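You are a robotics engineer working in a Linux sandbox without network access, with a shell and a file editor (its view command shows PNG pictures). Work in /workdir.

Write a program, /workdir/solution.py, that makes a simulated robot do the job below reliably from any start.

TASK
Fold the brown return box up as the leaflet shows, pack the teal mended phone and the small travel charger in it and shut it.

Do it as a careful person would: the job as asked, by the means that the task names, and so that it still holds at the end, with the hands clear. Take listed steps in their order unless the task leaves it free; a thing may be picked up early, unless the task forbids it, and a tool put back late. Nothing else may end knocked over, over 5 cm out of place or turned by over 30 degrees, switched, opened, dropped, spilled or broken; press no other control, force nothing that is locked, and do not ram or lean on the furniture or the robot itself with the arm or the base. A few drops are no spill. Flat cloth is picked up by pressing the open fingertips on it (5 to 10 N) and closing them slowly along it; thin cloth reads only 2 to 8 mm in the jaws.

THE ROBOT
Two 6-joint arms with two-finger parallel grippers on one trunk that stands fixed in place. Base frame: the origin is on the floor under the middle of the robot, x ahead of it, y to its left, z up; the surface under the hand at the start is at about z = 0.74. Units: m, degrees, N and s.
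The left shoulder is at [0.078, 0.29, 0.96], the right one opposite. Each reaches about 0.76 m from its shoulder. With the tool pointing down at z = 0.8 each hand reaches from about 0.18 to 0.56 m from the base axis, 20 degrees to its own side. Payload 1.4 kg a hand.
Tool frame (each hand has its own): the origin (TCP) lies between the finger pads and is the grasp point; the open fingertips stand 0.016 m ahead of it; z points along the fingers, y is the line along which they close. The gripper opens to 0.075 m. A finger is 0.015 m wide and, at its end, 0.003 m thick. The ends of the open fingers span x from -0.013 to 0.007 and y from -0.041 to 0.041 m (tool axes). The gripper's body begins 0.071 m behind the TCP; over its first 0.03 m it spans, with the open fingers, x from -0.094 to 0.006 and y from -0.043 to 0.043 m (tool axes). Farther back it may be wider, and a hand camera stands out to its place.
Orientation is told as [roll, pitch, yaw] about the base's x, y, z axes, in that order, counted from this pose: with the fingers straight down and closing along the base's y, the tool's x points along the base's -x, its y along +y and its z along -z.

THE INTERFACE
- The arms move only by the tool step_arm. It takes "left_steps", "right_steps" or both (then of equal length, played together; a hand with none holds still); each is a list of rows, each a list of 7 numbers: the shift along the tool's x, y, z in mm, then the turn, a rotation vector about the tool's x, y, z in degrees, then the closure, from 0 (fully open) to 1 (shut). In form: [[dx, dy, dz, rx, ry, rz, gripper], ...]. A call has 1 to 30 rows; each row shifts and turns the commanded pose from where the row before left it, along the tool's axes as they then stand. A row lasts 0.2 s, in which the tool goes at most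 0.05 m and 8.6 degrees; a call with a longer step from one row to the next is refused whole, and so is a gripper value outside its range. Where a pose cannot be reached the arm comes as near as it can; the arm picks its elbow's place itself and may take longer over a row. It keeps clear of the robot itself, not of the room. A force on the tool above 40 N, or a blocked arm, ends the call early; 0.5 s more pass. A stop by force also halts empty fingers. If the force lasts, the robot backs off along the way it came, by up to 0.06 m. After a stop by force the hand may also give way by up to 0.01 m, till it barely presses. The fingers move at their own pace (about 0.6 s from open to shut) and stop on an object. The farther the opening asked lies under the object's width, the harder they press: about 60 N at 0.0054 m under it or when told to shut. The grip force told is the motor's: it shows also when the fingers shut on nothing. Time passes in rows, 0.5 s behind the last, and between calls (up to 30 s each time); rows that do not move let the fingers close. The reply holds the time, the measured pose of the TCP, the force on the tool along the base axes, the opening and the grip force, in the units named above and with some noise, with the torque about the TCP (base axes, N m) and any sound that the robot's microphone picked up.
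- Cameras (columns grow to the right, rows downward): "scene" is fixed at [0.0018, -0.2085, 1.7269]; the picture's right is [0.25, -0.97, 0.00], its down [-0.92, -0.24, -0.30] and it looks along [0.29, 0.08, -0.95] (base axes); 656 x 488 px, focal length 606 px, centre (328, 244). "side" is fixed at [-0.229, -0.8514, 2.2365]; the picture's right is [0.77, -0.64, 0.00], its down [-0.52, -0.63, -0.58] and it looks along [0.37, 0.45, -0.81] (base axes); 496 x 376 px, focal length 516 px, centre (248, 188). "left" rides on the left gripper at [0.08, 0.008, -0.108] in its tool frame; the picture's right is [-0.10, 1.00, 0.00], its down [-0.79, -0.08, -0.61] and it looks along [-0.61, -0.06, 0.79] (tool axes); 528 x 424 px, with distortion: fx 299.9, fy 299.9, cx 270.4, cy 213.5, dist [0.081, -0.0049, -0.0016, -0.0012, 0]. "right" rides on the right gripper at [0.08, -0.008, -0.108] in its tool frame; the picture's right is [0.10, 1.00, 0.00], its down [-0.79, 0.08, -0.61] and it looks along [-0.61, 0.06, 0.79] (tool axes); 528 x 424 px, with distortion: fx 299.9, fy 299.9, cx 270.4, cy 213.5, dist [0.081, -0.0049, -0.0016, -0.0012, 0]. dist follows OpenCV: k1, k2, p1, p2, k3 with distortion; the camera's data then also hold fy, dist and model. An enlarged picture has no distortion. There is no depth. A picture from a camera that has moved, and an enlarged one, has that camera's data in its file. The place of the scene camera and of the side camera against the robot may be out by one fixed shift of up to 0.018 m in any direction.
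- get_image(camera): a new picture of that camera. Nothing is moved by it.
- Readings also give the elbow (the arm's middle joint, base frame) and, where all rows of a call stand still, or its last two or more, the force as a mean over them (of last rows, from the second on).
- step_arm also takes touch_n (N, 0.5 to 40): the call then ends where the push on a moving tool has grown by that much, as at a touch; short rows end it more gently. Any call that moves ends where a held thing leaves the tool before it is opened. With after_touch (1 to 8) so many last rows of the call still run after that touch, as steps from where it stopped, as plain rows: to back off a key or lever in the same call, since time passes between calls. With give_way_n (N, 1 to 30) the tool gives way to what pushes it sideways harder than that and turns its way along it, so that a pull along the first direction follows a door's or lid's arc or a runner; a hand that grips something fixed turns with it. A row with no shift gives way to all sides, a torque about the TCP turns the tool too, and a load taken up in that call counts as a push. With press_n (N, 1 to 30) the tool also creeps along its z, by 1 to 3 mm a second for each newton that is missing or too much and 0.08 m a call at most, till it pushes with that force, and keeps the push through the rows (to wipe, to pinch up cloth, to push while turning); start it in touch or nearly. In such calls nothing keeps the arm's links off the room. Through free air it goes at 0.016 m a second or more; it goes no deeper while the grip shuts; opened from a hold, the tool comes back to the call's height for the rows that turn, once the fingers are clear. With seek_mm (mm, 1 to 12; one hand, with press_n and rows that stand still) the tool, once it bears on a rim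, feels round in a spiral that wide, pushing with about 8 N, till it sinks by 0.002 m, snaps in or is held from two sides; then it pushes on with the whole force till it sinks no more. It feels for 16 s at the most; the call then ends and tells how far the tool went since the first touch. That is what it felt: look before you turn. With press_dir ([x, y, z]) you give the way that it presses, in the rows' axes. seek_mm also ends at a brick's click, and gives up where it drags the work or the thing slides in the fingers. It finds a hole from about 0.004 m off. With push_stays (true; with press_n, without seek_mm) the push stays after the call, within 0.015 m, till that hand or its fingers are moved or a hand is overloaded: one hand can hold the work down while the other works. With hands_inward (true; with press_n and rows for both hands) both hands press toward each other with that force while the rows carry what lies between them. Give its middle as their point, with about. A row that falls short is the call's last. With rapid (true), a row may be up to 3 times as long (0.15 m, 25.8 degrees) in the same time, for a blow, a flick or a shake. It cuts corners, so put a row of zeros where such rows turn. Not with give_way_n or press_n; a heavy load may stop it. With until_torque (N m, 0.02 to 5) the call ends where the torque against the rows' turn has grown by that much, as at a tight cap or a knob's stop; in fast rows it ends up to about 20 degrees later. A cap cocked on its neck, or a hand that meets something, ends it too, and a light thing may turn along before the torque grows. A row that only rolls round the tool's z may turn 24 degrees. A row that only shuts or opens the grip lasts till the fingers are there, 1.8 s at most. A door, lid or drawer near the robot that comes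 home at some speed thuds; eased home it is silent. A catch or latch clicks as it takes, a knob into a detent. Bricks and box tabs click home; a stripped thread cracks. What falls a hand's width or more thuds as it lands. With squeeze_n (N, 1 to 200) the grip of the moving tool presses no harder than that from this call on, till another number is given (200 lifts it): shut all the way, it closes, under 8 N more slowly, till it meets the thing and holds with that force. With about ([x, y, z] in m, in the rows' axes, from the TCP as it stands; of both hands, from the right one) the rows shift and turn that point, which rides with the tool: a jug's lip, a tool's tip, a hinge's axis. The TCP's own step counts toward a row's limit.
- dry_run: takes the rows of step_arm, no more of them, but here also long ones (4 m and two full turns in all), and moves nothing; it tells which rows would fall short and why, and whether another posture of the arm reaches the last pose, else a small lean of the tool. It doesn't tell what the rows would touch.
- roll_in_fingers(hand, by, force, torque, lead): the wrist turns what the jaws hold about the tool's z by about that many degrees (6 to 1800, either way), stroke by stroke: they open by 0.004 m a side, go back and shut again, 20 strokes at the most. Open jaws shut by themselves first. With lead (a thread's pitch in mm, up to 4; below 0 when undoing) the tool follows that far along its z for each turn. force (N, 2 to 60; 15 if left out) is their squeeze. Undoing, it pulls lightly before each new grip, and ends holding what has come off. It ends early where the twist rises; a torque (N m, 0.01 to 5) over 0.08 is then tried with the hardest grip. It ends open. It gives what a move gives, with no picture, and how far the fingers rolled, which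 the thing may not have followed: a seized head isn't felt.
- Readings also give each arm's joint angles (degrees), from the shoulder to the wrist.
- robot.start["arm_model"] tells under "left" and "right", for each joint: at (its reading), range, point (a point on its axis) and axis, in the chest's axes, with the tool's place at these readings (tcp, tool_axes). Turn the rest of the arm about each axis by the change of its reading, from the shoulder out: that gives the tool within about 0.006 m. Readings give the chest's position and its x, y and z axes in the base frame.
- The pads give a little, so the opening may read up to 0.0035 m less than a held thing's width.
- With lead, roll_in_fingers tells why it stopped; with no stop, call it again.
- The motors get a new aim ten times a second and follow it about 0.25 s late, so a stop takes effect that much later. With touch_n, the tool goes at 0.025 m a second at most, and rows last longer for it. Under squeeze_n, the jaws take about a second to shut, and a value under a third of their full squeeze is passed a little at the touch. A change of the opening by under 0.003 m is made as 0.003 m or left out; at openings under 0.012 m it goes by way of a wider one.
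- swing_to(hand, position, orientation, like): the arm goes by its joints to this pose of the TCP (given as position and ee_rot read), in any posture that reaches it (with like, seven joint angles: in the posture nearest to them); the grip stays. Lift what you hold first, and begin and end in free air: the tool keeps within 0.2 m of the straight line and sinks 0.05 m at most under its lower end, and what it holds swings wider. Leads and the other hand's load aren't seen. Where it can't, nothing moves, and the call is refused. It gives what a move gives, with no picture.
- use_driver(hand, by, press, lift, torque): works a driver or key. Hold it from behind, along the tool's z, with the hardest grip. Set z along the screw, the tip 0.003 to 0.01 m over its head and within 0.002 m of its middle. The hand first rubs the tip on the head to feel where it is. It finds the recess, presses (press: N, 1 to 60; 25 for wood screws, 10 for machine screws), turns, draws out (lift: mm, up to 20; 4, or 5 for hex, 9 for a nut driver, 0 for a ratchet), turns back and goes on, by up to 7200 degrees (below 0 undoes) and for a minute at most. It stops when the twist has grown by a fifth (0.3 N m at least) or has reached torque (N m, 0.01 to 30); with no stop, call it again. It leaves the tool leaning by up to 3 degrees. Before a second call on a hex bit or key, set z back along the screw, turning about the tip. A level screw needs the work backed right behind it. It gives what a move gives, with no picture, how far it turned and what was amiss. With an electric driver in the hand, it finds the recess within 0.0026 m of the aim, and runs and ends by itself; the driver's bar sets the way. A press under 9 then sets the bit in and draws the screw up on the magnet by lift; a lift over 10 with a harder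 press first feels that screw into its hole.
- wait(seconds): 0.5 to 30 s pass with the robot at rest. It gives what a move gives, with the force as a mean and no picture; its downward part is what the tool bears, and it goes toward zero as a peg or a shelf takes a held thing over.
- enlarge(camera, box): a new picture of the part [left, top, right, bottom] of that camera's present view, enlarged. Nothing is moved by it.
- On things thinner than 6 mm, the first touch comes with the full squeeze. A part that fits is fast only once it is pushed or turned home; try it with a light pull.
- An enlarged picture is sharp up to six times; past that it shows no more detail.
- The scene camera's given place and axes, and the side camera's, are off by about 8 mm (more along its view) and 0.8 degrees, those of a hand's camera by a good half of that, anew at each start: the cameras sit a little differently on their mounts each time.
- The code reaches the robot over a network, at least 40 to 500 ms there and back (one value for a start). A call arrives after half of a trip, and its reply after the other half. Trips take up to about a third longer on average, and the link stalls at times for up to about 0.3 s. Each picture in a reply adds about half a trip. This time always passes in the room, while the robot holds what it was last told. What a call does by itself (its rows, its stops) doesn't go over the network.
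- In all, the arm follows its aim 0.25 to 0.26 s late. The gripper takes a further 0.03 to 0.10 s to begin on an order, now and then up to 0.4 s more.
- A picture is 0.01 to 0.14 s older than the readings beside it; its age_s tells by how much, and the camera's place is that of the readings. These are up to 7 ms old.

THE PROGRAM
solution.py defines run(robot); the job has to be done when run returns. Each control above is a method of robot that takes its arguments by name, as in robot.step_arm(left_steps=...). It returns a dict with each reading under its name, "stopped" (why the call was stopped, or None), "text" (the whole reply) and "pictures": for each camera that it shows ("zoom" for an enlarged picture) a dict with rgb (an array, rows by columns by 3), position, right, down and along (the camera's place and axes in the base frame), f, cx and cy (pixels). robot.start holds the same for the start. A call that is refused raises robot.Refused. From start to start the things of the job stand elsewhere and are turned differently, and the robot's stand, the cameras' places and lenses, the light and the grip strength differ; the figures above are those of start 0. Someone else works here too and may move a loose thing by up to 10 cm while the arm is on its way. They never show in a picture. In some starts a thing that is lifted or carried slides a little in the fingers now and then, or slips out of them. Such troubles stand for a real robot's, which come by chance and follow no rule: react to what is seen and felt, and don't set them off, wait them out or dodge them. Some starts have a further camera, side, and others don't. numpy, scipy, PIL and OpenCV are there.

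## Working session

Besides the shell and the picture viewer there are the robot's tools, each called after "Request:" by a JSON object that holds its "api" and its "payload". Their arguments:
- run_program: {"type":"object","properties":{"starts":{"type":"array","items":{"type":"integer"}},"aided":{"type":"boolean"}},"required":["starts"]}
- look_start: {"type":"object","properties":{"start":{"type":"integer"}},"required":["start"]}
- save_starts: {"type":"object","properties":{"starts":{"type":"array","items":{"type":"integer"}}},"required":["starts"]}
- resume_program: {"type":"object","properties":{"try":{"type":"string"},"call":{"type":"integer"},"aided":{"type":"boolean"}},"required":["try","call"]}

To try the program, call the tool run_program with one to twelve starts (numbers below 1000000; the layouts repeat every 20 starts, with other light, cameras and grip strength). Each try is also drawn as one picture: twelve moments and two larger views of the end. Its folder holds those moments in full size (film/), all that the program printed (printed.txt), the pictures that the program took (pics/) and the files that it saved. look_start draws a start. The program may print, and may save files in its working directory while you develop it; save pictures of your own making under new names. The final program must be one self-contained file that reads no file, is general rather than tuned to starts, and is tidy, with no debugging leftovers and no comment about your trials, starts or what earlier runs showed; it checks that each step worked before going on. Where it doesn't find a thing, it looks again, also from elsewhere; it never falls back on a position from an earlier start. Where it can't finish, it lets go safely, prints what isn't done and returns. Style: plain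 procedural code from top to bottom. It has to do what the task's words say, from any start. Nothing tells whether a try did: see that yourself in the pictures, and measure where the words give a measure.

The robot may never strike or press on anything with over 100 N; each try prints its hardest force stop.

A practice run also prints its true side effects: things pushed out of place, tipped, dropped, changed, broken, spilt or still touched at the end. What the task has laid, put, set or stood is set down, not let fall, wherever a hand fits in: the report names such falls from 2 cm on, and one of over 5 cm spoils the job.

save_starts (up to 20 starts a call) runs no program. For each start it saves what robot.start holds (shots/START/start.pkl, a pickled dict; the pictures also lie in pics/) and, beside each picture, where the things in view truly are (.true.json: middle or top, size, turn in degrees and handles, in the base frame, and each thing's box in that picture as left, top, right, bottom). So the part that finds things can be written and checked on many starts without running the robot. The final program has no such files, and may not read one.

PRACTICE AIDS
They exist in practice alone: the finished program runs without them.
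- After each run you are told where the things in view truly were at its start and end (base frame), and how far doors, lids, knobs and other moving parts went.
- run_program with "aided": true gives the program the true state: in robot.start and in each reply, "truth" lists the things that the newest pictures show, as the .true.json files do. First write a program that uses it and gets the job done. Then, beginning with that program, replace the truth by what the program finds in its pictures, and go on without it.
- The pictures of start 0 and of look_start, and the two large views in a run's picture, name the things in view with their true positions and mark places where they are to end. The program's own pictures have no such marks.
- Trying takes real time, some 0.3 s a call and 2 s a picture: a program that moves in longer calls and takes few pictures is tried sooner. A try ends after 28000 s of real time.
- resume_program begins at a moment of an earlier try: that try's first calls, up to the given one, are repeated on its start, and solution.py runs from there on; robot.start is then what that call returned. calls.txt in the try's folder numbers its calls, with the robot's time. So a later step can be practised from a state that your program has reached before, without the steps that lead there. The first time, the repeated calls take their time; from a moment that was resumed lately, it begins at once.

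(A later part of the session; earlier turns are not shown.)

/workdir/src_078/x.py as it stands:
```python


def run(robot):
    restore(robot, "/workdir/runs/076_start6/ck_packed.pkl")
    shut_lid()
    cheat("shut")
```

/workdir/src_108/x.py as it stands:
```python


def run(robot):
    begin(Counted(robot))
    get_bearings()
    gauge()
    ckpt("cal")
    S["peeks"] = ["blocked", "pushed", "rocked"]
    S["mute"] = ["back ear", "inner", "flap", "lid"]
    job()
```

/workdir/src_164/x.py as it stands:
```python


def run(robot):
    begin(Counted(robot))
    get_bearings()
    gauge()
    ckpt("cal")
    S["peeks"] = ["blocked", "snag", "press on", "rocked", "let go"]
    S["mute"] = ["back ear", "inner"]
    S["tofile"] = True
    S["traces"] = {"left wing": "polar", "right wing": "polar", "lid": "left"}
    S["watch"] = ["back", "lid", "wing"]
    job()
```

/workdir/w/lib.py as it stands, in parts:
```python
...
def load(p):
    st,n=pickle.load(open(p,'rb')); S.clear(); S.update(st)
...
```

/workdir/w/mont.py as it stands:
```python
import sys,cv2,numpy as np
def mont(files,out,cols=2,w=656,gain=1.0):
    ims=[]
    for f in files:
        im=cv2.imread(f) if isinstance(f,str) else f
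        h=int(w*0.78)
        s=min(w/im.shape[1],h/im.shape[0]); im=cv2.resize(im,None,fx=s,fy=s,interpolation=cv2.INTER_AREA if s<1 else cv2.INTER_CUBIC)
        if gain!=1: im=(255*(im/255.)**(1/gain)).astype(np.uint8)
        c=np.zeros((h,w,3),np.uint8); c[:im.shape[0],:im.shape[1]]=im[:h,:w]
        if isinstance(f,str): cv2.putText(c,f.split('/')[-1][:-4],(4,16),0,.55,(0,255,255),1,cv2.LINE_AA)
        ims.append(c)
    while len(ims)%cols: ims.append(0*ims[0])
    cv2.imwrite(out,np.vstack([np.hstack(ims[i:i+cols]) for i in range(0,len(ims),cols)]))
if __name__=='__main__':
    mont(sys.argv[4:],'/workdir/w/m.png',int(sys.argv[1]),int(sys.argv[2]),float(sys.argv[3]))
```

```bash
cd /workdir && cat src/dev.py
```

```text
# ---------------------------------------------------------------- development only
import pickle, time, os
np.set_printoptions(suppress=True, precision=1, linewidth=200)


class Counted:
    def __init__(self, robot, n=0):
        self.robot, self.n, self.start, self.Refused, self.last = robot, n, robot.start, robot.Refused, robot.start

    def __getattr__(self, name):
        def call(**kw):
            self.n += 1
            self.last = getattr(self.robot, name)(**kw)
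            if S.get("forces") and name == "step_arm":
                h = S["forces"]
                print(self.n, np.array(self.last[h + "_wrist_force"]), np.array(self.last[h + "_torque"]) * 100, np.array(self.last[h + "_position"]) * 1000)
            for l in self.last["text"].splitlines():
                if "heard" in l: print(">>", self.n, l[7:30], end=" ")
            return self.last
        return call


def ckpt(name):
    pickle.dump(({k: v for k, v in S.items() if k != "robot"}, S["robot"].n), open(f"ck_{name}.pkl", "wb"))
    open("ck.txt", "a").write(f"{name} {S['robot'].n}\n")


def restore(robot, path):
    state, n = pickle.load(open(path, "rb"))
    S.clear(); S.update(state); S["robot"] = Counted(robot, n)
    S.setdefault("missed", np.zeros(2))


def auto(robot):
    import glob
    for d in sorted(glob.glob("/workdir/runs/*_start*"), reverse=True)[:400]:
        if not os.path.exists(d + "/ck.txt") or not os.path.exists(d + "/calls.txt"): continue
        times = {l.split()[0]: float(l.split()[1]) for l in open(d + "/calls.txt") if l[0].isdigit()}
        for name, n in [l.split() for l in open(d + "/ck.txt")][::-1]:
            if abs(times.get(n, -9) - robot.start["time_s"]) < 0.2:
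                state, m = pickle.load(open(f"{d}/ck_{name}.pkl", "rb"))
                if m == int(n) and all(norm(np.subtract(state["reply"][h + "_position"], robot.start[h + "_position"])) < 0.008 for h in HANDS):
                    restore(robot, f"{d}/ck_{name}.pkl")
                    return name
    raise RuntimeError("no checkpoint")


def truth():
    return {t["name"].replace("brown return box", "").strip() or "box": t for t in S["robot"].last.get("truth", [])}


def tell(label="", *hands):
    t = truth()
    s = label
    for k, v in t.items():
        pass
    for h in hands:
        s += f" {h[0]}{np.int32(np.round(inbox_(tip(h)[:3, 3])))} w{S[h]['width'] * 1000:.0f} F{np.int32(np.round(S['reply'][h + '_wrist_force']))}"
    if "box" in t: s += " " + box_off(t)
    s += " | " + ", ".join(f"{abbr(short(k))} {v['now']:.0f}" for k, v in sorted(t.items()) if "now" in v and abs(v["now"]) > 2.9 and not any(w in k for w in S.get("mute", ["back ear"])))
    snd = {k: v for k, v in S["reply"].items() if "sound" in k or "hear" in k}
    print(s, snd or "")


def keep(name, picture):
    pickle.dump((picture, truth(), {k: S[k] for k in ("box", "angles", "gauge") if k in S}), open(f"p_{name}.pkl", "wb"))
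    cv2.imwrite(f"p_{name}.png", picture["rgb"][..., ::-1])


def snap(name, r=0.15, c=None):
    c = S["box"][:3, 3] if c is None else c
    keep(name, look_closely(c + corners((-r * 700, r * 700), (-r * 700, r * 700), (0, 40))))


def short(k):
    return {"front wall": "front", "wall top": "top", "inner wall": "inner", "back wall": "back", "lid flap": "flap"}.get(k, k.replace("lid wing", "wing"))


def cheat(name="seen"):
    """Follow the box by the truth (aided runs only)."""
    p = look_closely(spot(0, 30) + corners((-190, 190), (-190, 190), (0, 40)))
    t = truth()
    if "box" in t:
        T = lying(*t["box"]["centre"][:2], t["box"]["yaw"] * DEG)
        if "gauge" not in S: S["gauge"] = S["box"] @ inv(T)
        S["box"] = S["gauge"] @ T
    for k, v in t.items():
        if "now" in v: S["angles"][short(k)] = v["now"]
    if name:
        keep(f"{S['robot'].n:04d}_" + name.replace(" ", "_"), p); tell(f"{S['robot'].n} {name}:")


def peek(label, *hands):
    if not any(w in label for w in S.get("peeks", [])): return
    p = look(hands[0])
    t = truth()
    keep(f"{S['robot'].n}_" + label.replace(" ", "_"), p)
    tell(label, *hands)




def inbox_(p):
    return carry(inv(S["box"]), p) * 1000


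def trace(hand, T):
    p = look(S["trace"] if S["trace"] in HANDS else hand)
    keep(f"{S['robot'].n}_tr", p)
    t = truth()
    print(f"w{S[hand]['width'] * 1000:.0f} g{S['reply'][hand + '_grasp_force']:.0f}", inbox_(tip(hand)[:3, 3]), inbox_(tip(hand)[:3, 3]) - inbox_(T[:3, 3]), "F", inbox_(np.array(S["reply"][hand + "_wrist_force"]) / 1000 + S["box"][:3, 3]),
          box_off(t), ", ".join(f"{short(k).replace('left ', 'L').replace('right ', 'R')} {v['now']:.0f}" for k, v in sorted(t.items()) if "now" in v and abs(v["now"]) > 2.9 and any(k.startswith(w) for w in S.get("watch", [""]))))


def model_force(hand):
    q = S[hand]["q"]; T = true_tip(hand, q)
    J = np.array([np.r_[(true_tip(hand, q + e * 1e-5) - T)[:3, 3], rotvec(true_tip(hand, q + e * 1e-5)[:3, :3] @ T[:3, :3].T)] for e in np.eye(6)]) / 1e-5
    return inbox_(np.linalg.solve(J, STIFFNESS * (S[hand]["aim"] - q))[:3] / 1000 + S["box"][:3, 3])


def extra():
    return [l for l in S["reply"]["text"].splitlines() if not l.startswith(("left", "right", "chest", "time"))]


def abbr(k):
    return k.replace("left ", "L").replace("right ", "R").replace(" ear", "E").replace("front", "fr").replace("back", "bk")


def report(pictures, state, match, seen):
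    t = truth()
    n = S["robot"].n
    line = f"{n} {str(S.get('what'))[:6]}" + f" m{match * 100:.0f}/{seen * 100:.0f}" * int(match < 0.96 or seen < 0.75) + f" {state['x']:.0f},{state['y']:.0f},{state['yaw']:.0f}"
    if "box" in t and "gauge" in S:
        T = S["gauge"] @ lying(*t["box"]["centre"][:2], t["box"]["yaw"] * DEG)
        e = np.array([state['x'] - T[0, 3] * 1000, state['y'] - T[1, 3] * 1000, wrap(state['yaw'] * DEG - yaw_of(T)) / DEG])
        if np.abs(e).max() > 1.6: line += f" ERR {e}"
        if t["box"]["tilt"]: line += f" TILT {t['box']['tilt']}"
    now = {short(k): v["now"] for k, v in t.items() if "now" in v}
    old = S.get("before", state)
    for k in CREASES:
        off = k in now and abs(now[k] - state[k]) > (7 if k not in S["caught"] else 12)
        if off or abs(state[k] - old[k]) > 6 and k not in S["caught"]:
            line += f" {abbr(k)} {state[k]:.0f}" + (f"({now[k]:.0f}{'!' * off})" if k in now else "")
    print(line)
    for i, p in enumerate(pictures):
        name = f"{n:04d}_{i}_" + re.sub(r"\W", "_", str(S.get("what")))[:12]
        p = {k: v for k, v in p.items() if k not in ("card", "flutes", "unsure")}
        pickle.dump((p, t, dict({k: S[k] for k in ("box", "angles", "gauge", "touched", "caught", "before") if k in S}, state=state)), open(f"p_{name}.pkl", "wb"))
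        cv2.imwrite(f"p_{name}.png", p["rgb"][..., ::-1])


def gauge():
    look_at_blank()
    t = truth()
    if "box" in t: S["gauge"] = S["box"] @ inv(lying(*t["box"]["centre"][:2], t["box"]["yaw"] * DEG))


def box_off(t):
    if "box" not in t or "gauge" not in S: return ""
    D = inv(S["box"]) @ S["gauge"] @ lying(*t["box"]["centre"][:2], t["box"]["yaw"] * DEG)
    return f"box{D[0, 3] * 1000:+.0f}{D[1, 3] * 1000:+.0f}{yaw_of(D) / DEG:+.0f}t{t['box']['tilt']}"


def polar(hand, H, label):
    if not S.get("trace"):
        return print(label, end=" ")
    keep(f"{S['robot'].n}_tr", look(hand))
    t = {short(k): v for k, v in truth().items()}
    name = S["touched"][-1][0]
    q = S[hand]["q"]; T = true_tip(hand, q)
    J = np.array([np.r_[(true_tip(hand, q + e * 1e-5) - T)[:3, 3], rotvec(true_tip(hand, q + e * 1e-5)[:3, :3] @ T[:3, :3].T)] for e in np.eye(6)]) / 1e-5
    rest = (S[hand]["aim"] - q - S[hand]["load"]) / friction(hand, q)
    if name in t:
        a = t[name]["now"] * DEG
        c = carry(inv(H), carry(S["gauge"], t[name]["centre"])) * 1000
        half = 19.7 if "side" in name else 15.8
        p = carry(inv(H), tip(hand)[:3, 3]) * 1000
        root = c - half * np.array([np.cos(a), 0, np.sin(a)])
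        label += f" true {a / DEG:.0f} r{(p - root) @ (np.cos(a), 0, np.sin(a)):.0f} n{(p - root) @ (-np.sin(a), 0, np.cos(a)):.0f} root {root[0]:.0f},{root[2]:.0f}"
    print(label)


def where():
    import traceback
    return "/".join(f"{f.name[:9]}:{f.lineno}" if i == 0 else f.name[:9] for i, f in enumerate(
        [f for f in traceback.extract_stack()[::-1] if f.name not in ("where", "log", "send", "follow", "go", "settle", "<lambda>", "travel", "come_to")][:2]))


def log(aims, was):
    with open("log.pkl", "ab") as f:
        for h in aims:
            pickle.dump((S["robot"].n, h, where(), np.array(aims[h]), was[h], S[h]["q"], S[h]["load"], S[h].get("goal"), S[h]["fix"], S["reply"][h + "_wrist_force"]), f)


def to_file(f):
    import contextlib
    def g(*a):
        if not S.get("tofile") or a[0] == "blocked": return f(*a)
        with open("trace.txt", "a") as out, contextlib.redirect_stdout(out):
            if f.__name__ != "peek": print(S["robot"].n, end=" ")
            return f(*a)
    return g


peek, polar, trace = to_file(peek), to_file(polar), to_file(trace)


def setup():
    gauge()
    ckpt("cal")
    S["peeks"] = ["blocked", "snag", "press on", "rocked", "let go", "tak"]
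    S["mute"] = ["back ear", "inner"]
    S["tofile"] = True
    S["traces"] = {"shut the lid": "left"}
    S["watch"] = ["back", "lid", "wing"]


def job(first, last=None):
    names = [s[0] for s in STEPS]
    pick = lambda w: next(i for i, n in enumerate(names) if w in n)
    try:
        for what, done, step in STEPS[pick(first):pick(last) + 1 if last else None]:
            S["trace"] = S.get("traces", {}).get(what)
            until(what, done, step)
    except Unfinished as trouble:
        print("NOT DONE:", trouble)


def wrap(a):
    return (a + np.pi) % (2 * np.pi) - np.pi
```

```bash
cd /workdir/runs/172_start73 && python3 ../../w/mont.py 3 528 0.8 p_380_press_on.png p_386_snag0.png p_390_snag1.png p_398_press_on.png p_407_snag0.png p_411_snag1.png p_0475_0_frontwall.png p_0585_0_thetabs.png p_1045_0_thetabs.png; ls ../../w/m.png; head -20 trace.txt | cut -c1-220
```

```text
../../w/m.png
press on l[ 57 -43  30] w5 F[-3  1  8] r[-35 -54   6] w9 F[1 0 0] box-7+4-0t2 | fr 90, LfrE 90, Lside 88, RfrE 90, Rside 88, top 73 
snag0 l[ 56 -41  25] w5 F[-2  0 22] r[-35 -54   1] w9 F[-1 -2 13] box-7+4-0t0 | fr 90, LfrE 90, Lside 88, RfrE 90, Rside 88, top 74 
snag1 l[55 32 69] w6 F[ 0  0 -2] r[-34 -55   2] w9 F[ 1 -1  0] box-6+4-0t0 | fr 90, LfrE 90, Lside 88, RfrE 90, Rside 88, top 75 
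press on l[ 58 -61  42] w5 F[-1  0 10] r[-35 -53   4] w9 F[0 0 1] box-8+6-0t1 | fr 90, LfrE 90, Lside 88, RfrE 90, Rside 88, top 75 
snag0 l[ 55 -57  36] w4 F[ 2 -1 24] r[-37 -54   0] w9 F[-1  0 12] box-8+6+1t0 | fr 90, LfrE 90, Lside 88, RfrE 90, Rside 88, top 79 
snag1 l[55 13 82] w6 F[ 0 -1 -1] r[-37 -52   2] w9 F[1 2 0] box-8+6+1t0 | fr 90, LfrE 90, Lside 88, RfrE 90, Rside 88, top 80 
press on l[ 55 -52  43] w5 F[ 0  2 12] r[-39 -51   3] w9 F[ 1  1 -2] box-10+6-0t1 | fr 90, LfrE 90, Lside 88, RfrE 90, Rside 88, top 80 
snag0 l[ 54 -40  26] w5 F[-2  2 27] r[-39 -53   0] w9 F[ 2  0 16] box-9+6-0t0 | fr 90, LfrE 90, Lside 88, RfrE 90, Rside 88, top 80 
snag1 l[54 32 70] w6 F[ 0 -1 -2] r[-37 -53   2] w9 F[ 0 -1  0] box-9+5+1t0 | fr 90, LfrE 90, Lside 88, RfrE 90, Rside 88, top 80 
press on l[ 56 -56  43] w5 F[-1  0 10] r[-39 -52   3] w9 F[0 0 1] box-10+5-0t1 | fr 90, LfrE 90, Lside 88, RfrE 90, Rside 88, top 80 
snag0 l[ 54 -53  37] w4 F[ 1  1 26] r[-39 -54  -1] w9 F[ 0  1 16] box-10+5-0t0 | fr 90, LfrE 90, Lside 89, RfrE 90, Rside 89, top 85 
snag1 l[60  3 82] w6 F[ 2 -7 -4] r[-28   3  28] w9 F[-2  8  2] box-6+66+5t10 | fr 89, LfrE 90, Lside 89, RfrE 90, Rside 89, top 86 
press on l[47 10 30] w6 F[ 0 -2  5] r[-36 -46  14] w9 F[ 0  2 -5] box-10+11+2t4 | fr 89, LfrE 90, Lside 89, RfrE 90, Rside 89, top 86 
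snag0 l[46 14 25] w5 F[-1 -2  6] r[-36 -43  14] w9 F[ 1  1 -2] box-12+15+2t6 | fr 89, LfrE 90, Lside 89, RfrE 90, Rside 89, top 86 
snag1 l[39 87 65] w6 F[ 1  0 -1] r[-35 -45  13] w9 F[ 0  0 -1] box-9+14+2t5 | fr 89, LfrE 90, Lside 89, RfrE 90, Rside 89, top 86 
press on l[ 54 -56  42] w5 F[ 0  2 13] r[-30 -56   9] w9 F[-1 -2  0] box-1+2+0t0 | fr 90, LfrE 90, Lside 89, RfrE 90, Rside 89, top 85 
snag0 l[ 53 -47  29] w8 F[ 1  3 27] r[-31 -58   7] w9 F[ 1  1 15] box-1+1+0t0 | fr 90, LfrE 90, Lside 89, RfrE 90, Rside 89, top 90 
snag1 l[53 21 75] w6 F[ 1  0 -1] r[-30 -58   9] w9 F[-1 -1  0] box-1+0+0t0 | fr 90, LfrE 90, Lside 89, RfrE 90, Rside 89, top 92 
press on l[ 53 -55  38] w5 F[-2  1 10] r[-30 -58   9] w9 F[-1 -2  1] box-1+0+0t0 | fr 90, LfrE 90, Lside 89, RfrE 90, Rside 89, top 92 
snag0 l[ 52 -48  24] w5 F[-1  0 12] r[-30 -59   9] w9 F[-2 -2  2] box-1+0+0t0 | fr 90, LfrE 90, Lside 89, RfrE 90, Rside 89, top 92 
```

View /workdir/w/m.png

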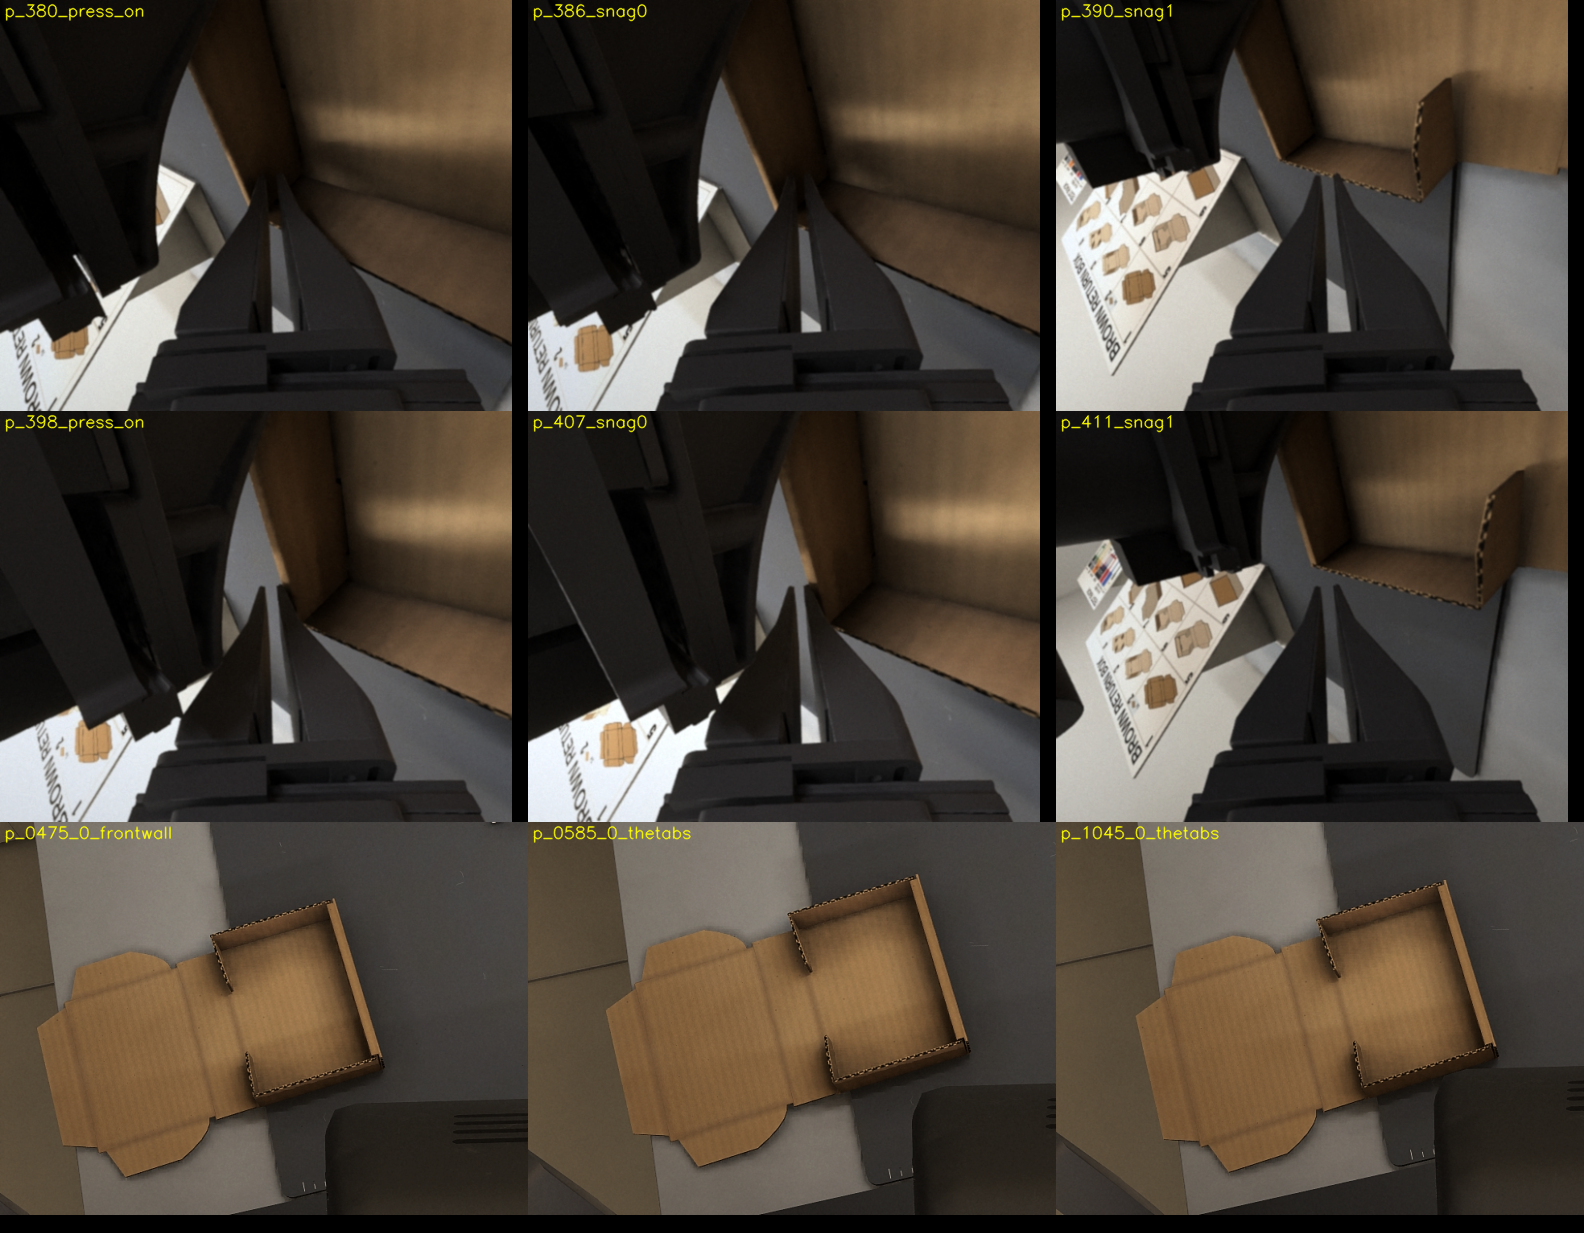

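```bash
cd /workdir && cat > w/t90.py <<'E'
import pickle,sys,glob
for f in sys.argv[1:]:
    p,t,*_=pickle.load(open(f,'rb'))
    print(f)
    for k in ("box","front wall","wall top","inner wall"):
        if k in t: print("  ",k,{a:b for a,b in t[k].items() if a not in("name","box","size")})
E
python3 w/t90.py runs/172_start73/p_0475_0_frontwall.pkl runs/172_start73/p_1045_0_thetabs.pkl runs/172_start7[015]/p_*_0_frontwall.pkl; grep -h ">>" runs/17[12]_start*/printed.txt | cut -c1-150 | head -40
```

```text
runs/172_start73/p_0475_0_frontwall.pkl
   box {'centre': [0.37, 0.137, 0.748], 'yaw': 5.0, 'tilt': 0, 'foot_top_z': [0.746, 0.749]}
runs/172_start73/p_1045_0_thetabs.pkl
   box {'centre': [0.346, 0.139, 0.748], 'yaw': 5.0, 'tilt': 0, 'foot_top_z': [0.746, 0.75]}
   wall top {'centre': [0.351, 0.081, 0.787], 'moves': 'turns', 'axis': [-1.0, -0.09, 0.0], 'pivot': [0.351, 0.077, 0.787], 'now': 92.3, 'shut_open': [90.0, 0.0]}
   inner wall {'centre': [0.351, 0.084, 0.768], 'handles': [[0.351, 0.085, 0.757]], 'moves': 'turns', 'axis': [-1.0, -0.09, 0.0], 'pivot': [0.351, 0.084, 0.787], 'now': 86.6, 'shut_open': [90.0, 0.0]}
runs/172_start70/p_0406_0_frontwall.pkl
   box {'centre': [0.379, 0.175, 0.748], 'yaw': -1.0, 'tilt': 0, 'foot_top_z': [0.746, 0.749]}
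   wall top {'centre': [0.377, 0.116, 0.787], 'moves': 'turns', 'axis': [-1.0, 0.02, 0.0], 'pivot': [0.377, 0.113, 0.786], 'now': 79.9, 'shut_open': [90.0, 0.0]}
   inner wall {'centre': [0.377, 0.12, 0.769], 'handles': [[0.377, 0.12, 0.757]], 'moves': 'turns', 'axis': [-1.0, 0.02, 0.0], 'pivot': [0.377, 0.119, 0.788], 'now': 98.9, 'shut_open': [90.0, 0.0]}
runs/172_start71/p_0403_0_frontwall.pkl
   box {'centre': [0.387, 0.18, 0.747], 'yaw': -3.0, 'tilt': 0, 'foot_top_z': [0.746, 0.749]}
   wall top {'centre': [0.385, 0.122, 0.787], 'moves': 'turns', 'axis': [-1.0, 0.05, 0.0], 'pivot': [0.384, 0.118, 0.786], 'now': 81.2, 'shut_open': [90.0, 0.0]}
   inner wall {'centre': [0.385, 0.126, 0.768], 'handles': [[0.385, 0.126, 0.757]], 'moves': 'turns', 'axis': [-1.0, 0.05, 0.0], 'pivot': [0.385, 0.125, 0.788], 'now': 97.6, 'shut_open': [90.0, 0.0]}
runs/172_start75/p_0401_0_frontwall.pkl
   box {'centre': [0.386, 0.127, 0.748], 'yaw': 0.0, 'tilt': 0, 'foot_top_z': [0.746, 0.749]}
f 1.8 f 1.8 p 4 >> 446 click, click p 4 460 frontw 373,187,1
f 3.2 f 3.2 >> 383 click, click p 6 397 frontw 383,181,-1 ERR [-1.6 -1.  -0.2]
f 3.9 f 3.9 >> 372 click, click p 4 386 frontw 380,129,4
f 3.2 f 3.2 p 0 >> 393 click, click p 4 407 frontw 392,144,8
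f 2.5 f 2.5 p 0 >> 390 click, click p 2 404 frontw 387,134,1
f 3.9 f 3.9 p 0 p 8 >> 422 click, click p 4 436 frontw 387,66,-3
f 2.5 f 2.5 >> 395 click, click p 4 409 frontw 385,183,0
f 3.2 f 3.2 >> 410 click, click p 4 STOP press_tab:1763/lock_fron row 4 (left hand): the held thing left the tool; the comman
f 6.7 f 6.7 >> 408 click, click p 4 422 frontw 389,184,-4
f 1.8 f 1.8 >> 432 click, click p 5 446 frontw 374,144,1
f 2.5 f 2.5 >> 367 click, click p 2 381 frontw 385,184,-1
f 3.2 f 3.2 >> 382 click, click p 6 STOP press_tab:1763/lock_fron row 4 (left hand): the held thing left the tool; the comman
f 4.6 f 4.6 p 0 >> 439 click, click p 7 453 frontw 382,192,1
f 3.2 f 3.2 >> 381 click, click p 3 395 frontw 387,182,0
f 4.6 f 4.6 >> 451 click, click p 4 465 frontw 385,178,6
f 3.2 f 3.2 >> 364 click, click p 6 STOP press_tab:1779/lock_fron row 4 (left hand): the held thing left the tool; the comman
f 3.9 f 3.9 >> 396 click, click p 6 STOP press_tab:1779/lock_fron row 3 (left hand): the held thing left the tool; the comman
f 3.9 f 3.9 >> 399 click, click p 5 STOP press_tab:1779/lock_fron row 4 (left hand): the held thing left the tool; the comman
f 3.2 f 3.2 p 1 >> 395 click, click p 4 409 frontw m96/100 396,146,-3 TILT 1
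f 1.8 f 1.8 >> 392 click, click p 4 406 frontw 383,175,-1
f 3.2 f 3.2 >> 389 click, click p 3 403 frontw 382,185,-2
f 3.2 f 3.2 >> 386 click, click p 4 STOP press_tab:1779/lock_fron row 4 (left hand): the held thing left the tool; the comman
f 1.8 f 1.8 p 3 >> 396 click, click p 4 410 frontw 389,185,-3
```

```bash
cd /workdir && for d in runs/17[12]_start*; do echo $d; grep -E "^(press on|snag0)" $d/trace.txt | sed -E 's/ F\[[^]]*\]//g; s/fr [0-9]+, LfrE [0-9]+, Lside [0-9]+, RfrE [0-9]+, Rside [0-9]+, //' | head -8 | paste - - | cut -c1-170; done
```

```text
runs/171_start42
press on l[ 56 -52  42] w5 r[-32 -53   4] w9 box-3+7-1t0 | top 72 	snag0 l[ 58 -38  24] w5 r[-32 -54   3] w9 box-3+6+0t0 | top 76 
press on l[ 54 -56  43] w5 r[-32 -54   4] w9 box-3+6-1t0 | top 76 	snag0 l[ 54 -55  39] w4 r[-33 -54   2] w9 box-3+6+0t0 | top 80 {'heard': 'click, click'}
runs/171_start52
press on l[ 53 -52  41] w5 r[-29 -52   5] w9 box+0+6+0t0 | top 72 	snag0 l[ 53 -51  37] w4 r[-29 -54   3] w9 box+0+5+0t1 | top 80 {'heard': 'click, click'}
runs/171_start53
press on l[ 54 -53  41] w5 r[-30 -55   4] w9 box+1+3-0t0 | top 72 	snag0 l[ 54 -52  37] w4 r[-30 -56   3] w9 box+1+3-0t0 | top 81 {'heard': 'click, click'}
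runs/171_start54
press on l[ 51 -40  20] w6 r[-29 -51   9] w9 box+3+9-1t1 | top 73 	snag0 l[ 51 -40  20] w6 r[-29 -51   9] w9 box+3+9-1t1 | top 73 
press on l[ 57 -55  42] w5 r[-29 -50  10] w9 box+3+9-1t2 | top 73 	snag0 l[ 55 -52  37] w4 r[-31 -49   6] w9 box+3+10-1t0 | top 80 {'heard': 'click, click'}
runs/171_start55
press on l[ 48 -40  22] w6 r[-33 -50   5] w9 box+1+7+1t2 | top 74 	snag0 l[ 48 -40  22] w6 r[-33 -50   5] w9 box+1+7+1t2 | top 74 
press on l[ 60 -52  44] w5 r[-33 -50   6] w9 box-0+7+1t2 | top 75 	snag0 l[ 59 -50  41] w5 r[-33 -50   6] w9 box-0+6+1t2 | top 81 {'heard': 'click, click'}
runs/171_start56
press on l[ 50 -46  23] w6 r[-30 -56   6] w9 box+1+2-0t0 | top 72 	snag0 l[ 50 -46  23] w6 r[-30 -56   6] w9 box+1+2-0t0 | top 72 
press on l[ 53 -60  43] w5 r[-30 -56   7] w9 box+0+3-0t1 | top 72 	snag0 l[ 52 -63  37] w4 r[-32 -56   4] w9 box-1+3-0t0 | top 75 
press on l[ 56 -55  42] w6 r[-30 -57   6] w9 box-1+3-0t0 | top 76 	snag0 l[ 53 -53  38] w4 r[-31 -57   4] w9 box-1+2-0t0 | top 82 {'heard': 'click, click'}
runs/171_start57
press on l[ 54 -50  41] w5 r[-27 -52   3] w9 box-1+7+0t0 | top 72 	snag0 l[ 54 -48  37] w5 r[-27 -51   2] w9 box+0+7+0t0 | top 80 {'heard': 'click, click'}
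runs/171_start58
press on l[ 57 -54  41] w6 r[-31 -57   5] w9 box-2+2-0t1 | top 72 	snag0 l[ 56 -51  34] w8 r[-33 -57   3] w9 box-2+2-0t0 | top 80 {'heard': 'click, click'}
runs/171_start59
press on l[ 55 -55  42] w5 r[-24 -58   3] w9 box+0+2+1t0 | top 72 	snag0 l[ 56 -52  36] w5 r[-25 -57   1] w9 box+0+2+1t0 | top 80 {'heard': 'click, click'}
runs/171_start60
press on l[ 54 -51  38] w5 r[-31 -54   4] w9 box-1+6-0t0 | top 77 	snag0 l[ 54 -50  34] w5 r[-32 -54   3] w9 box-1+6-0t0 | top 80 {'heard': 'click, click'}
runs/171_start61
press on l[ 54 -54  41] w5 r[-28 -56   4] w9 box+1+5+0t1 | top 72 	snag0 l[ 53 -52  38] w5 r[-28 -56   4] w9 box+1+5+0t1 | top 81 {'heard': 'click, click'}
runs/171_start64
press on l[ 55 -50  37] w7 r[-30 -53   4] w9 box-2+5+0t1 | top 73 	snag0 l[ 55 -49  32] w8 r[-31 -54   1] w9 box-2+5+0t0 | top 80 {'heard': 'click, click'}
runs/172_start62
press on l[ 49 -45  22] w5 r[-27 -55   8] w9 box-1+6-1t1 | top 72 	snag0 l[ 49 -45  22] w5 r[-27 -55   8] w9 box-1+6-1t2 | top 72 
press on l[ 55 -59  43] w5 r[-27 -55   9] w9 box-1+5-1t2 | top 72 	snag0 l[ 54 -57  37] w4 r[-29 -54   4] w9 box-1+5-1t0 | top 80 {'heard': 'click, click'}
runs/172_start63
press on l[ 57 -48  43] w5 r[-28 -50   2] w9 box+2+9+0t0 | top 73 	snag0 l[ 56 -48  38] w4 r[-28 -50   1] w9 box+1+8+0t0 | top 81 {'heard': 'click, click'}
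runs/172_start65
press on l[ 55 -51  40] w6 r[-31 -52   4] w9 box+2+5+0t0 | top 71 	snag0 l[ 56 -48  36] w6 r[-31 -53   3] w9 box+1+6+0t0 | top 81 {'heard': 'click, click'}
runs/172_start66
press on l[ 57 -54  39] w6 r[-28 -57   5] w9 box+2+2-1t0 | top 72 	snag0 l[ 56 -52  33] w7 r[-29 -58   3] w9 box+2+2-1t0 | top 80 {'heard': 'click, click'}
runs/172_start67
press on l[ 54 -49  37] w7 r[-31 -52   5] w9 box-1+7+1t1 | top 72 	snag0 l[ 54 -46  33] w8 r[-32 -53   2] w9 box-1+6+1t0 | top 80 {'heard': 'click, click'}
runs/172_start68
press on l[ 53 -50  37] w7 r[-32 -53   5] w9 box+1+5-0t1 | top 73 	snag0 l[ 53 -49  33] w8 r[-33 -54   2] w9 box+1+5-0t0 | top 80 {'heard': 'click, click'}
runs/172_start69
press on l[ 54 -48  34] w6 r[-33 -56   4] w9 box-1+3-0t1 | top 75 	snag0 l[ 56 -41  25] w6 r[-33 -56   4] w9 box-1+2-0t1 | top 75 
press on l[ 56 -59  44] w5 r[-33 -55   4] w9 box-1+4-0t2 | top 75 	snag0 l[ 55 -57  40] w5 r[-34 -55   1] w9 box-1+4-0t0 | top 81 {'heard': 'click, click'}
runs/172_start70
press on l[ 54 -55  43] w5 r[-29 -58   4] w9 box-1+2-0t0 | top 72 	snag0 l[ 54 -54  39] w4 r[-30 -59   2] w9 box-1+1+1t1 | top 80 {'heard': 'click, click'}
runs/172_start71
press on l[ 54 -52  42] w6 r[-28 -54   4] w9 box+0+6+0t1 | top 72 	snag0 l[ 54 -50  38] w5 r[-28 -56   3] w9 box+0+5+0t0 | top 81 {'heard': 'click, click'}
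runs/172_start73
press on l[ 57 -43  30] w5 r[-35 -54   6] w9 box-7+4-0t2 | top 73 	snag0 l[ 56 -41  25] w5 r[-35 -54   1] w9 box-7+4-0t0 | top 74 
press on l[ 58 -61  42] w5 r[-35 -53   4] w9 box-8+6-0t1 | top 75 	snag0 l[ 55 -57  36] w4 r[-37 -54   0] w9 box-8+6+1t0 | top 79 
press on l[ 55 -52  43] w5 r[-39 -51   3] w9 box-10+6-0t1 | top 80 	snag0 l[ 54 -40  26] w5 r[-39 -53   0] w9 box-9+6-0t0 | top 80 
press on l[ 56 -56  43] w5 r[-39 -52   3] w9 box-10+5-0t1 | top 80 	snag0 l[ 54 -53  37] w4 r[-39 -54  -1] w9 box-10+5-0t0 | top 85 
runs/172_start75
press on l[ 54 -52  37] w7 r[-30 -55   6] w9 box+1+3+1t2 | top 73 	snag0 l[ 53 -51  33] w8 r[-30 -56   1] w9 box+1+3+1t0 | top 82 {'heard': 'click, click'}
runs/172_start79
press on l[ 56 -54  41] w5 r[-30 -56   5] w9 box-3+3+0t0 | top 71 	snag0 l[ 58 -40  24] w5 r[-30 -57   5] w9 box-3+2+0t1 | top 75 
press on l[ 54 -59  42] w5 r[-30 -57   6] w9 box-3+2+0t1 | top 76 	snag0 l[ 54 -58  38] w4 r[-30 -56   3] w9 box-2+3+0t0 | top 80 {'heard': 'click, click'}
```

```bash
cd /workdir && sed -n 1,3p runs/172_start73/calls.txt; sed -n 396,416p runs/172_start73/calls.txt | cut -c1-200; grep -n "def look" -A16 src/b_see.py | head -80; grep -c heard runs/172_start73/trace.txt; grep -rh "heard" runs/17[12]_start*/printed.txt | sort | uniq -c | sort -rn | head
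```

```text
1 1.1 s swing_to
2 3.0 s swing_to
3 3.6 s get_image
396 761.5 s step_arm
397 764.2 s step_arm
398 764.8 s get_image
399 766.9 s step_arm
400 768.5 s step_arm
401 770.2 s step_arm
402 771.8 s step_arm
403 773.5 s step_arm
404 775.1 s step_arm
405 776.8 s step_arm
406 778.5 s step_arm
407 779.0 s get_image
408 782.3 s step_arm
409 783.8 s step_arm
410 786.8 s step_arm
411 787.3 s get_image
412 788.8 s step_arm
413 790.0 s step_arm
414 792.8 s step_arm
415 794.0 s step_arm
416 795.4 s step_arm
60:def look(camera):
61-    picture = dict(S["robot"].get_image(camera=camera)["pictures"][camera])
62-    if camera in HANDS:
63-        picture.update(hand=camera, q=S[camera]["q"], side=play_side(camera), width=S[camera]["width"])
64-        picture["pose"] = hand_camera(camera, picture["q"], picture["side"])
65-    else:
66-        picture["pose"] = camera_frame(picture) @ nudge(S["scene_fix"])
67-    picture["hidden"] = robot_mask(picture)
68-    return picture
69-
70-
71:def look_closely(points):
72-    """An enlarged part of the scene camera's view that holds these points."""
73-    view = S["scene"]
74-    spots = project(view, points)
75-    middle, half = (spots.max(0) + spots.min(0)) / 2, (spots.max(0) - spots.min(0)) / 2 + 8
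76-    size = np.array(view["rgb"].shape[1::-1])
77-    half = size * np.clip((half / size).max(), 1 / 12, 0.5)
78-    middle = np.clip(middle, half, size - half)
79-    box = [int(v) for v in (*(middle - half), *(middle + half))]
80-    picture = dict(S["robot"].enlarge(camera="scene", box=box)["pictures"]["zoom"])
81-    picture["pose"] = camera_frame(picture) @ nudge(S["scene_fix"])
82-    picture["hidden"] = robot_mask(picture)
83-    return picture
84-
85-
86-def corners(xs, ys, zs):
87-    return np.array([(x, y, z) for x in xs for y in ys for z in zs]) / 1000
0
```

```bash
cd /workdir && grep -ho ">> [0-9]* [a-z, ]*" runs/1[5-7]*_start*/printed.txt | sed -E 's/>> [0-9]+ //' | sort | uniq -c | sort -rn | head -20; grep -l "press home the tabs\|thetab" runs/*/printed.txt
```

```text
     32 click, click p 
     18 click, click 
      2 thud 
runs/172_start73/printed.txt
```

```bash
cd /workdir && cut -c1-200 runs/172_start63/printed.txt; cat runs/172_start63/ck.txt | tr '\n' ' '; cat src/x.py; grep -h "backw" runs/17[12]_start*/printed.txt | cut -c1-120
```

```text
cal [(7, 4), (7, 10)] edge 0.242 0 0.2
42 thebox 362,170,-36
60 board' 365,169,-88
104 firsts 368,176,-89 Rside 73
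f 2.1 r 58 f 3.5 c -6 163 second 380,167,-87 Lside 78(79)
187 thebox 386,169,0
295 theear 386,172,0 LfrE 84(85) LbkE 94(94) RfrE 81 RbkE 92(93)
f 3.2 f 3.2 >> 381 click, click p 3 395 frontw 387,182,0
415 thebox 345,68,0
460 backwa 344,64,1 bk 18(22) lid 36(31)
505 backwa 344,66,0
547 backwa 345,70,-1 bk 23(28)
f 5.6 r 58 f 0.7 c 1 613 lid'sf m86/100 344,76,-2 lid 40(24!) flap 0(65!)
614 lid'sf m84/100 344,75,-2 lid 40(24!) flap 0(65!)
621 lid'sf m84/100 344,75,-1 lid 40(24!) flap 16(65!)
622 lid'sf m88/100 344,75,-2 lid 40(24!) flap 12(65!)
629 lid'sf m94/100 343,76,-2 bk 0(25!) lid 54(24!) flap 37(65!)
STOP press_on:343/crease_fl row 23 (right hand): the arm was blocked (hand on something
STOP press_on:345/crease_fl row 8 (right hand): the arm was blocked (hand on something 
Could not fold the lid's flap this time: stopped in row 8 (right hand): the arm was blocked (hand on something outside); the commanded pose is now the measured one
671 lid'sf m92/100 352,-33,4 ERR [-1.7  4.6  0.3] TILT 7 lid 50(25!) flap 37(58!)
692 thebox 343,62,0 bk 0(24!) lid 54(26!) flap 38(58!)
r 58 f 0.0 c 0 735 lid'sf 343,72,-0 bk 0(24!) lid 50(25!) flap 61(62)
757 thebox 476,113,90 bk 0(24!) lid 50(25!)
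f 0.0 [ the other arm] r 50 f 0.0 c 0 803 leftwi 579,98,84 bk 18 lid 30
824 thebox 483,114,90
f 5.6 [ the other arm] r 50 f 3.5 c 1 899 leftwi 487,120,92 Lwing 91
f 4.9 r 58 f 1.4 c 1 971 rightw 490,116,90 Rwing 93(94)
995 thebox 347,109,-6
1048 thepho 347,108,-6
1097 thecha 347,108,-6
z -1 1166 thelid 348,107,-6 bk 54(14!) lid 24(70!) Lwing 102(93!)
z 0 1236 thelid 348,106,-7 bk 48(13!) lid 30(70!) Lwing 101(93!)
z -1 1306 thelid 348,106,-7 bk 48(13!) lid 30(70!) Lwing 101(93!)
z 0 1375 thelid 349,106,-7 bk 48(13!) lid 30(70!) Lwing 101(93!)
z 0 1445 thelid 349,107,-8 bk 48(13!) lid 30(70!) Lwing 101(93!)
Stopped: could not shut the lid. Not done: shut the lid.
cal 37 42 42 60 60 104 104 163 163 187 187 295 295 squeezed 370 395 395 415 415 460 460 505 505 547 547 629 629 671 671 692 692 735 735 757 757 803 803 824 824 899 899 971 971 995 995 1048 1048 1097 1097 1166 1166 1236 1236 1306 1306 1375 1375 1445 1445 

def run(robot):
    auto(robot)
    S["tofile"] = False
    S["peeks"] = ["let go"]
    S["mute"] = ["ear", "inner", "side", "front", "top"]
    S["watch"] = ["lid", "back wall"]
    S["trace"] = "left"
    shut_lid()
    S["peeks"] = ["end"]
    peek("end", "scene") if 0 else (look("scene"), tell("end"))
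526 backwa 343,88,0 ERR [ 0.1 -1.7  0.5] bk 42(40)
461 backwa 340,88,-1 ERR [-1.8 -2.5  0. ] bk 36(39) lid 12(10)
452 backwa 346,16,2 bk 30(40!) lid 18(6!)
470 backwa 357,6,4 ERR [-0.6 -4.   0.4] bk 32 lid 18(8!)
467 backwa 344,14,1 bk 42(42)
497 backwa 338,-44,-2 ERR [ 0.4 -1.8  0.6] bk 43
474 backwa 342,65,0 bk 43(42)
487 backwa 359,-21,5 bk 43
486 backwa 376,87,-4 bk 44(42)
506 backwa 332,24,-2 bk 36(42) lid 12(4!)
453 backwa m83/100 341,65,-0 bk 44(42)
454 backwa m81/100 340,66,-0 bk 44(42)
461 backwa m88/100 340,67,-1 bk 36(42) lid 12(4!)
462 backwa 338,68,-2 bk 43(42)
514 backwa m86/100 344,86,-0 ERR [ 0.7 -5.9 -0.1] bk 24(39!) lid 24(10!) LbkE 84(92!) RbkE 82(92!)
515 backwa m88/100 344,86,-0 ERR [ 1.2 -5.9 -0.1] bk 24(39!) lid 24(10!) LbkE 84(92!) RbkE 81(92!)
522 backwa 344,91,0 bk 32(39!) lid 18(10!)
460 backwa 344,64,1 bk 18(22) lid 36(31)
505 backwa 344,66,0
547 backwa 345,70,-1 bk 23(28)
530 backwa 356,85,2 ERR [-2.  -0.6 -0. ] bk 42(38)
440 backwa 353,36,3 bk 46(41)
474 backwa 430,80,-1 bk 42(42)
479 backwa 372,41,1 bk 43(41)
471 backwa 343,17,-0 bk 42(41)
471 backwa 339,89,-1 bk 42(40)
469 backwa 356,90,-2 bk 42(40)
466 backwa 345,17,0 bk 43(42)
470 backwa 376,94,-3 ERR [-1.4  1.8 -0.6] bk 46(40)
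```

```bash
cd /workdir && ls runs | tail -3 && diff -rq src src_172; cat src/x.py; cut -c1-200 runs/172_start63/trace.txt | sed -n 1,40p
```

```text
172_start73
172_start75
172_start79


def run(robot):
    auto(robot)
    S["tofile"] = False
    S["peeks"] = ["let go"]
    S["mute"] = ["ear", "inner", "side", "front", "top"]
    S["watch"] = ["lid", "back wall"]
    S["trace"] = "left"
    shut_lid()
    S["peeks"] = ["end"]
    peek("end", "scene") if 0 else (look("scene"), tell("end"))
press on l[ 57 -48  43] w5 F[ 1  0 11] r[-28 -50   2] w9 F[-1 -1  1] box+2+9+0t0 | fr 90, LfrE 90, Lside 88, RfrE 90, Rside 88, top 73 
snag0 l[ 56 -48  38] w4 F[-2  3 26] r[-28 -50   1] w9 F[0 0 0] box+1+8+0t0 | fr 90, LfrE 90, Lside 88, RfrE 90, Rside 88, top 81 {'heard': 'click, click'}
snag1 l[57 26 82] w6 F[-3 -1  0] r[-29 -50   1] w9 F[-1  0  2] box+1+8+0t0 | fr 90, LfrE 90, Lside 88, RfrE 90, Rside 88, top 82 
rocked l[  6 231  -5] w0 F[-1  2 -3] r[  1 163  -3] w0 F[ 1 -3 19] box-1+29-1t49 | bk 25, fr 89, Lside 89, lid 24, flap 30, Rside 88, top 78 
rocked l[  0 226   0] w0 F[1 1 0] r[  1 162  -3] w0 F[-1 -5 20] box+1+25+0t48 | bk 24, fr 89, Lside 89, lid 23, flap 60, Rside 88, top 78 
rocked r[-88 163  -2] w0 F[ 0 -2  0] l[  7 194  -3] w0 F[-1  4 27] box-29-34-14t58 | bk 24, LfrE 90, Lwing 4, Lside 89, lid 23, flap 38, Rside 88, top 78 
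rocked r[-88 165  -2] w0 F[-1 -4  3] l[  2 176  -1] w0 F[ 0  5 26] box+6+20+2t47 | bk 23, Lwing 43, Lside 89, lid 24, flap 58, Rside 89, top 78 
rocked l[ 88 167   0] w0 F[1 1 2] r[ -3 176  -4] w0 F[-1 -4 24] box-4+21-2t47 | bk 23, fr 89, Lwing 93, Lside 89, lid 24, flap 60, Rwing 42, Rside 89, top 78 
taking r[  69 -319    6] w74 F[ 1  0 -1] box+1+0+0t0 | fr 89, LfrE 90, Lwing 93, Lside 89, lid 24, flap 59, RfrE 90, Rside 89, top 78 
taken r[  69 -319    6] w45 F[ 2  1 -1] box+1+0+0t0 | fr 89, LfrE 90, Lwing 93, Lside 89, lid 24, flap 59, RfrE 90, Rside 89, top 78 
taking r[ 109 -226    9] w60 F[ 1 -1 -2] box+1+1+0t0 | fr 89, LfrE 90, Lwing 93, Lside 89, flap 59, RfrE 90, Rside 89, top 78 
taken r[ 111 -226   10] w31 F[-1 -1  0] box+1+1+0t0 | fr 89, LfrE 90, Lwing 93, Lside 89, flap 59, RfrE 90, Rside 89, top 78 
1111 w50 g0 [  5.  153.7 113.1] [-5.  -0.3  1.8] F [1.2 2.  0. ] box+1-0+0t0 lid 33, flap 79
1113 w50 g0 [ 12.2 129.8 131.1] [ 2.2 -0.6 -2. ] F [ 0.8  1.9 -0.5] box+1-0+0t1 lid 32, flap 64
1115 w50 g1 [ 10.  102.5 149. ] [-0.  -0.5  0.1] F [ 1.4  1.7 -0.5] box+1-1+0t1 lid 39, flap 64
1117 w48 g0 [  9.   73.  157.8] [-1.  -0.9  0.2] F [ 1.5  2.2 -0.2] box+1-1+0t1 lid 46, flap 64
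1119 w48 g0 [  7.6  44.  159.8] [-2.4 -2.   0.2] F [1.6 2.4 0.2] box+1-1+0t1 lid 54, flap 64
1121 w36 g0 [  8.3  24.9 146.6] [-1.7 -3.9  3.8] F [1.8 0.4 2.5] box+1-1+0t1 lid 71, flap 64
1128 w42 g0 [ 10.   25.1 139.8] [-0.  -1.2  4.8] F [-1.7  1.4  6.5] box+2-1+0t0 back 32, lid 84, flap 68
1130 w48 g0 [ 10.5  21.  140. ] [ 0.5 -3.4 12.8] F [-2.2  2.7 11.4] box+2-1+0t0 back 33, lid 84, flap 83
1132 w54 g0 [ 11.   15.  139.7] [ 1.  -8.3 20.1] F [-1.4  3.2 18. ] box+2-1+0t0 back 35, lid 83, flap 95
1134 w50 g0 [ 11.2  12.6 136.3] [  1.2 -11.4  19.5] F [-0.9  1.7 15.4] box+2-1+0t0 back 35, lid 84, flap 93
1136 w46 g0 [ 11.   11.3 133.2] [  1.  -13.7  19.1] F [-0.8  1.5 14.8] box+2-1+0t0 back 36, lid 85, flap 93
1138 w47 g0 [ 11.5   8.6 108.8] [ 1.5 -3.9  3.2] F [-2.1 -1.3  5.3] box+2-1+0t0 back 8, lid 116, flap 95
1140 w43 g0 [12.1 -0.4 91.5] [ 2.1 -2.3 -3.4] F [-1.9 -2.5  5.8] box+2-1-1t0 lid 126, flap 100
1142 w44 g0 [11.9 -6.6 78.3] [ 1.9  0.6 -4. ] F [-1.7 -1.5  4.5] box+2-1-1t0 lid 127, flap 110
1144 w44 g0 [ 6.8 -4.8 60.2] [-3.2  9.2 -8.1] F [-1.1  0.4  0.6] box+2-1-1t0 back 14, lid 72, flap 65
1146 w44 g0 [ 4.2 -3.2 57.9] [-5.8 12.7 -4.7] F [-2.1  1.1 -0.3] box+2-1-1t0 back 14, lid 71, flap 64
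1148 w44 g0 [  9.  -15.1  52.4] [-1.   3.1 -2.5] F [-2.   1.7  1. ] box+2-1-1t0 back 14, lid 71, flap 64
1150 w44 g0 [ 11.3 -21.8  46.3] [ 1.3 -2.1 -0.8] F [-2.   2.6  0.1] box+2-1-1t0 back 14, lid 71
1152 w52 g0 [  8.5 -25.3  46.4] [-1.5  2.6 -1.3] F [ 0.6 -1.7 -0.7] box+2-1-1t0 back 14, lid 71
1154 w52 g0 [  0.8 -16.3  41.8] [-9.2 15.1 -8. ] F [ 1.6 -1.2 -0.6] box+2-1-1t0 back 14, lid 71
1156 w52 g0 [ -0.5 -28.5  40.7] [-10.5   5.5  -6.9] F [ 0.7 -1.2  0.7] box+2-1-1t0 back 14, lid 71
1158 w52 g0 [ -3.  -26.9  34.1] [-13.    7.2 -13.5] F [ 0.1 -0.2  2.5] box+2-1-1t0 back 14, lid 71
let go l[ -2 -26  62] w52 F[ 0  0 -1] box+2-1-1t0 | bk 14, fr 89, LfrE 90, Lside 89, lid 70, flap 64, RfrE 90, Rside 88, top 78 
1181 w49 g0 [  7.2 153.1 113.1] [-2.8 -0.9  1.8] F [ 0.6  2.  -0.5] box+1-1-0t0 lid 70, flap 64
1183 w49 g0 [ 11.2 129.4 132.6] [ 1.2 -1.  -0.6] F [ 1.8  1.1 -0.3] box+1-1-0t1 lid 70, flap 64
1185 w49 g0 [  9.5 101.4 151.1] [-0.5 -1.5  2.2] F [1.3 0.8 0.6] box+1-1-0t1 lid 70, flap 64
1187 w49 g0 [  8.5  72.4 157.6] [-1.5 -1.5 -0.1] F [1.3 2.2 0.2] box+1-1-0t1 lid 71, flap 64
1189 w46 g0 [ 10.4  44.6 158.6] [ 0.4 -1.3 -1. ] F [1.2 0.6 0.5] box+1-1-0t1 lid 71, flap 64
```

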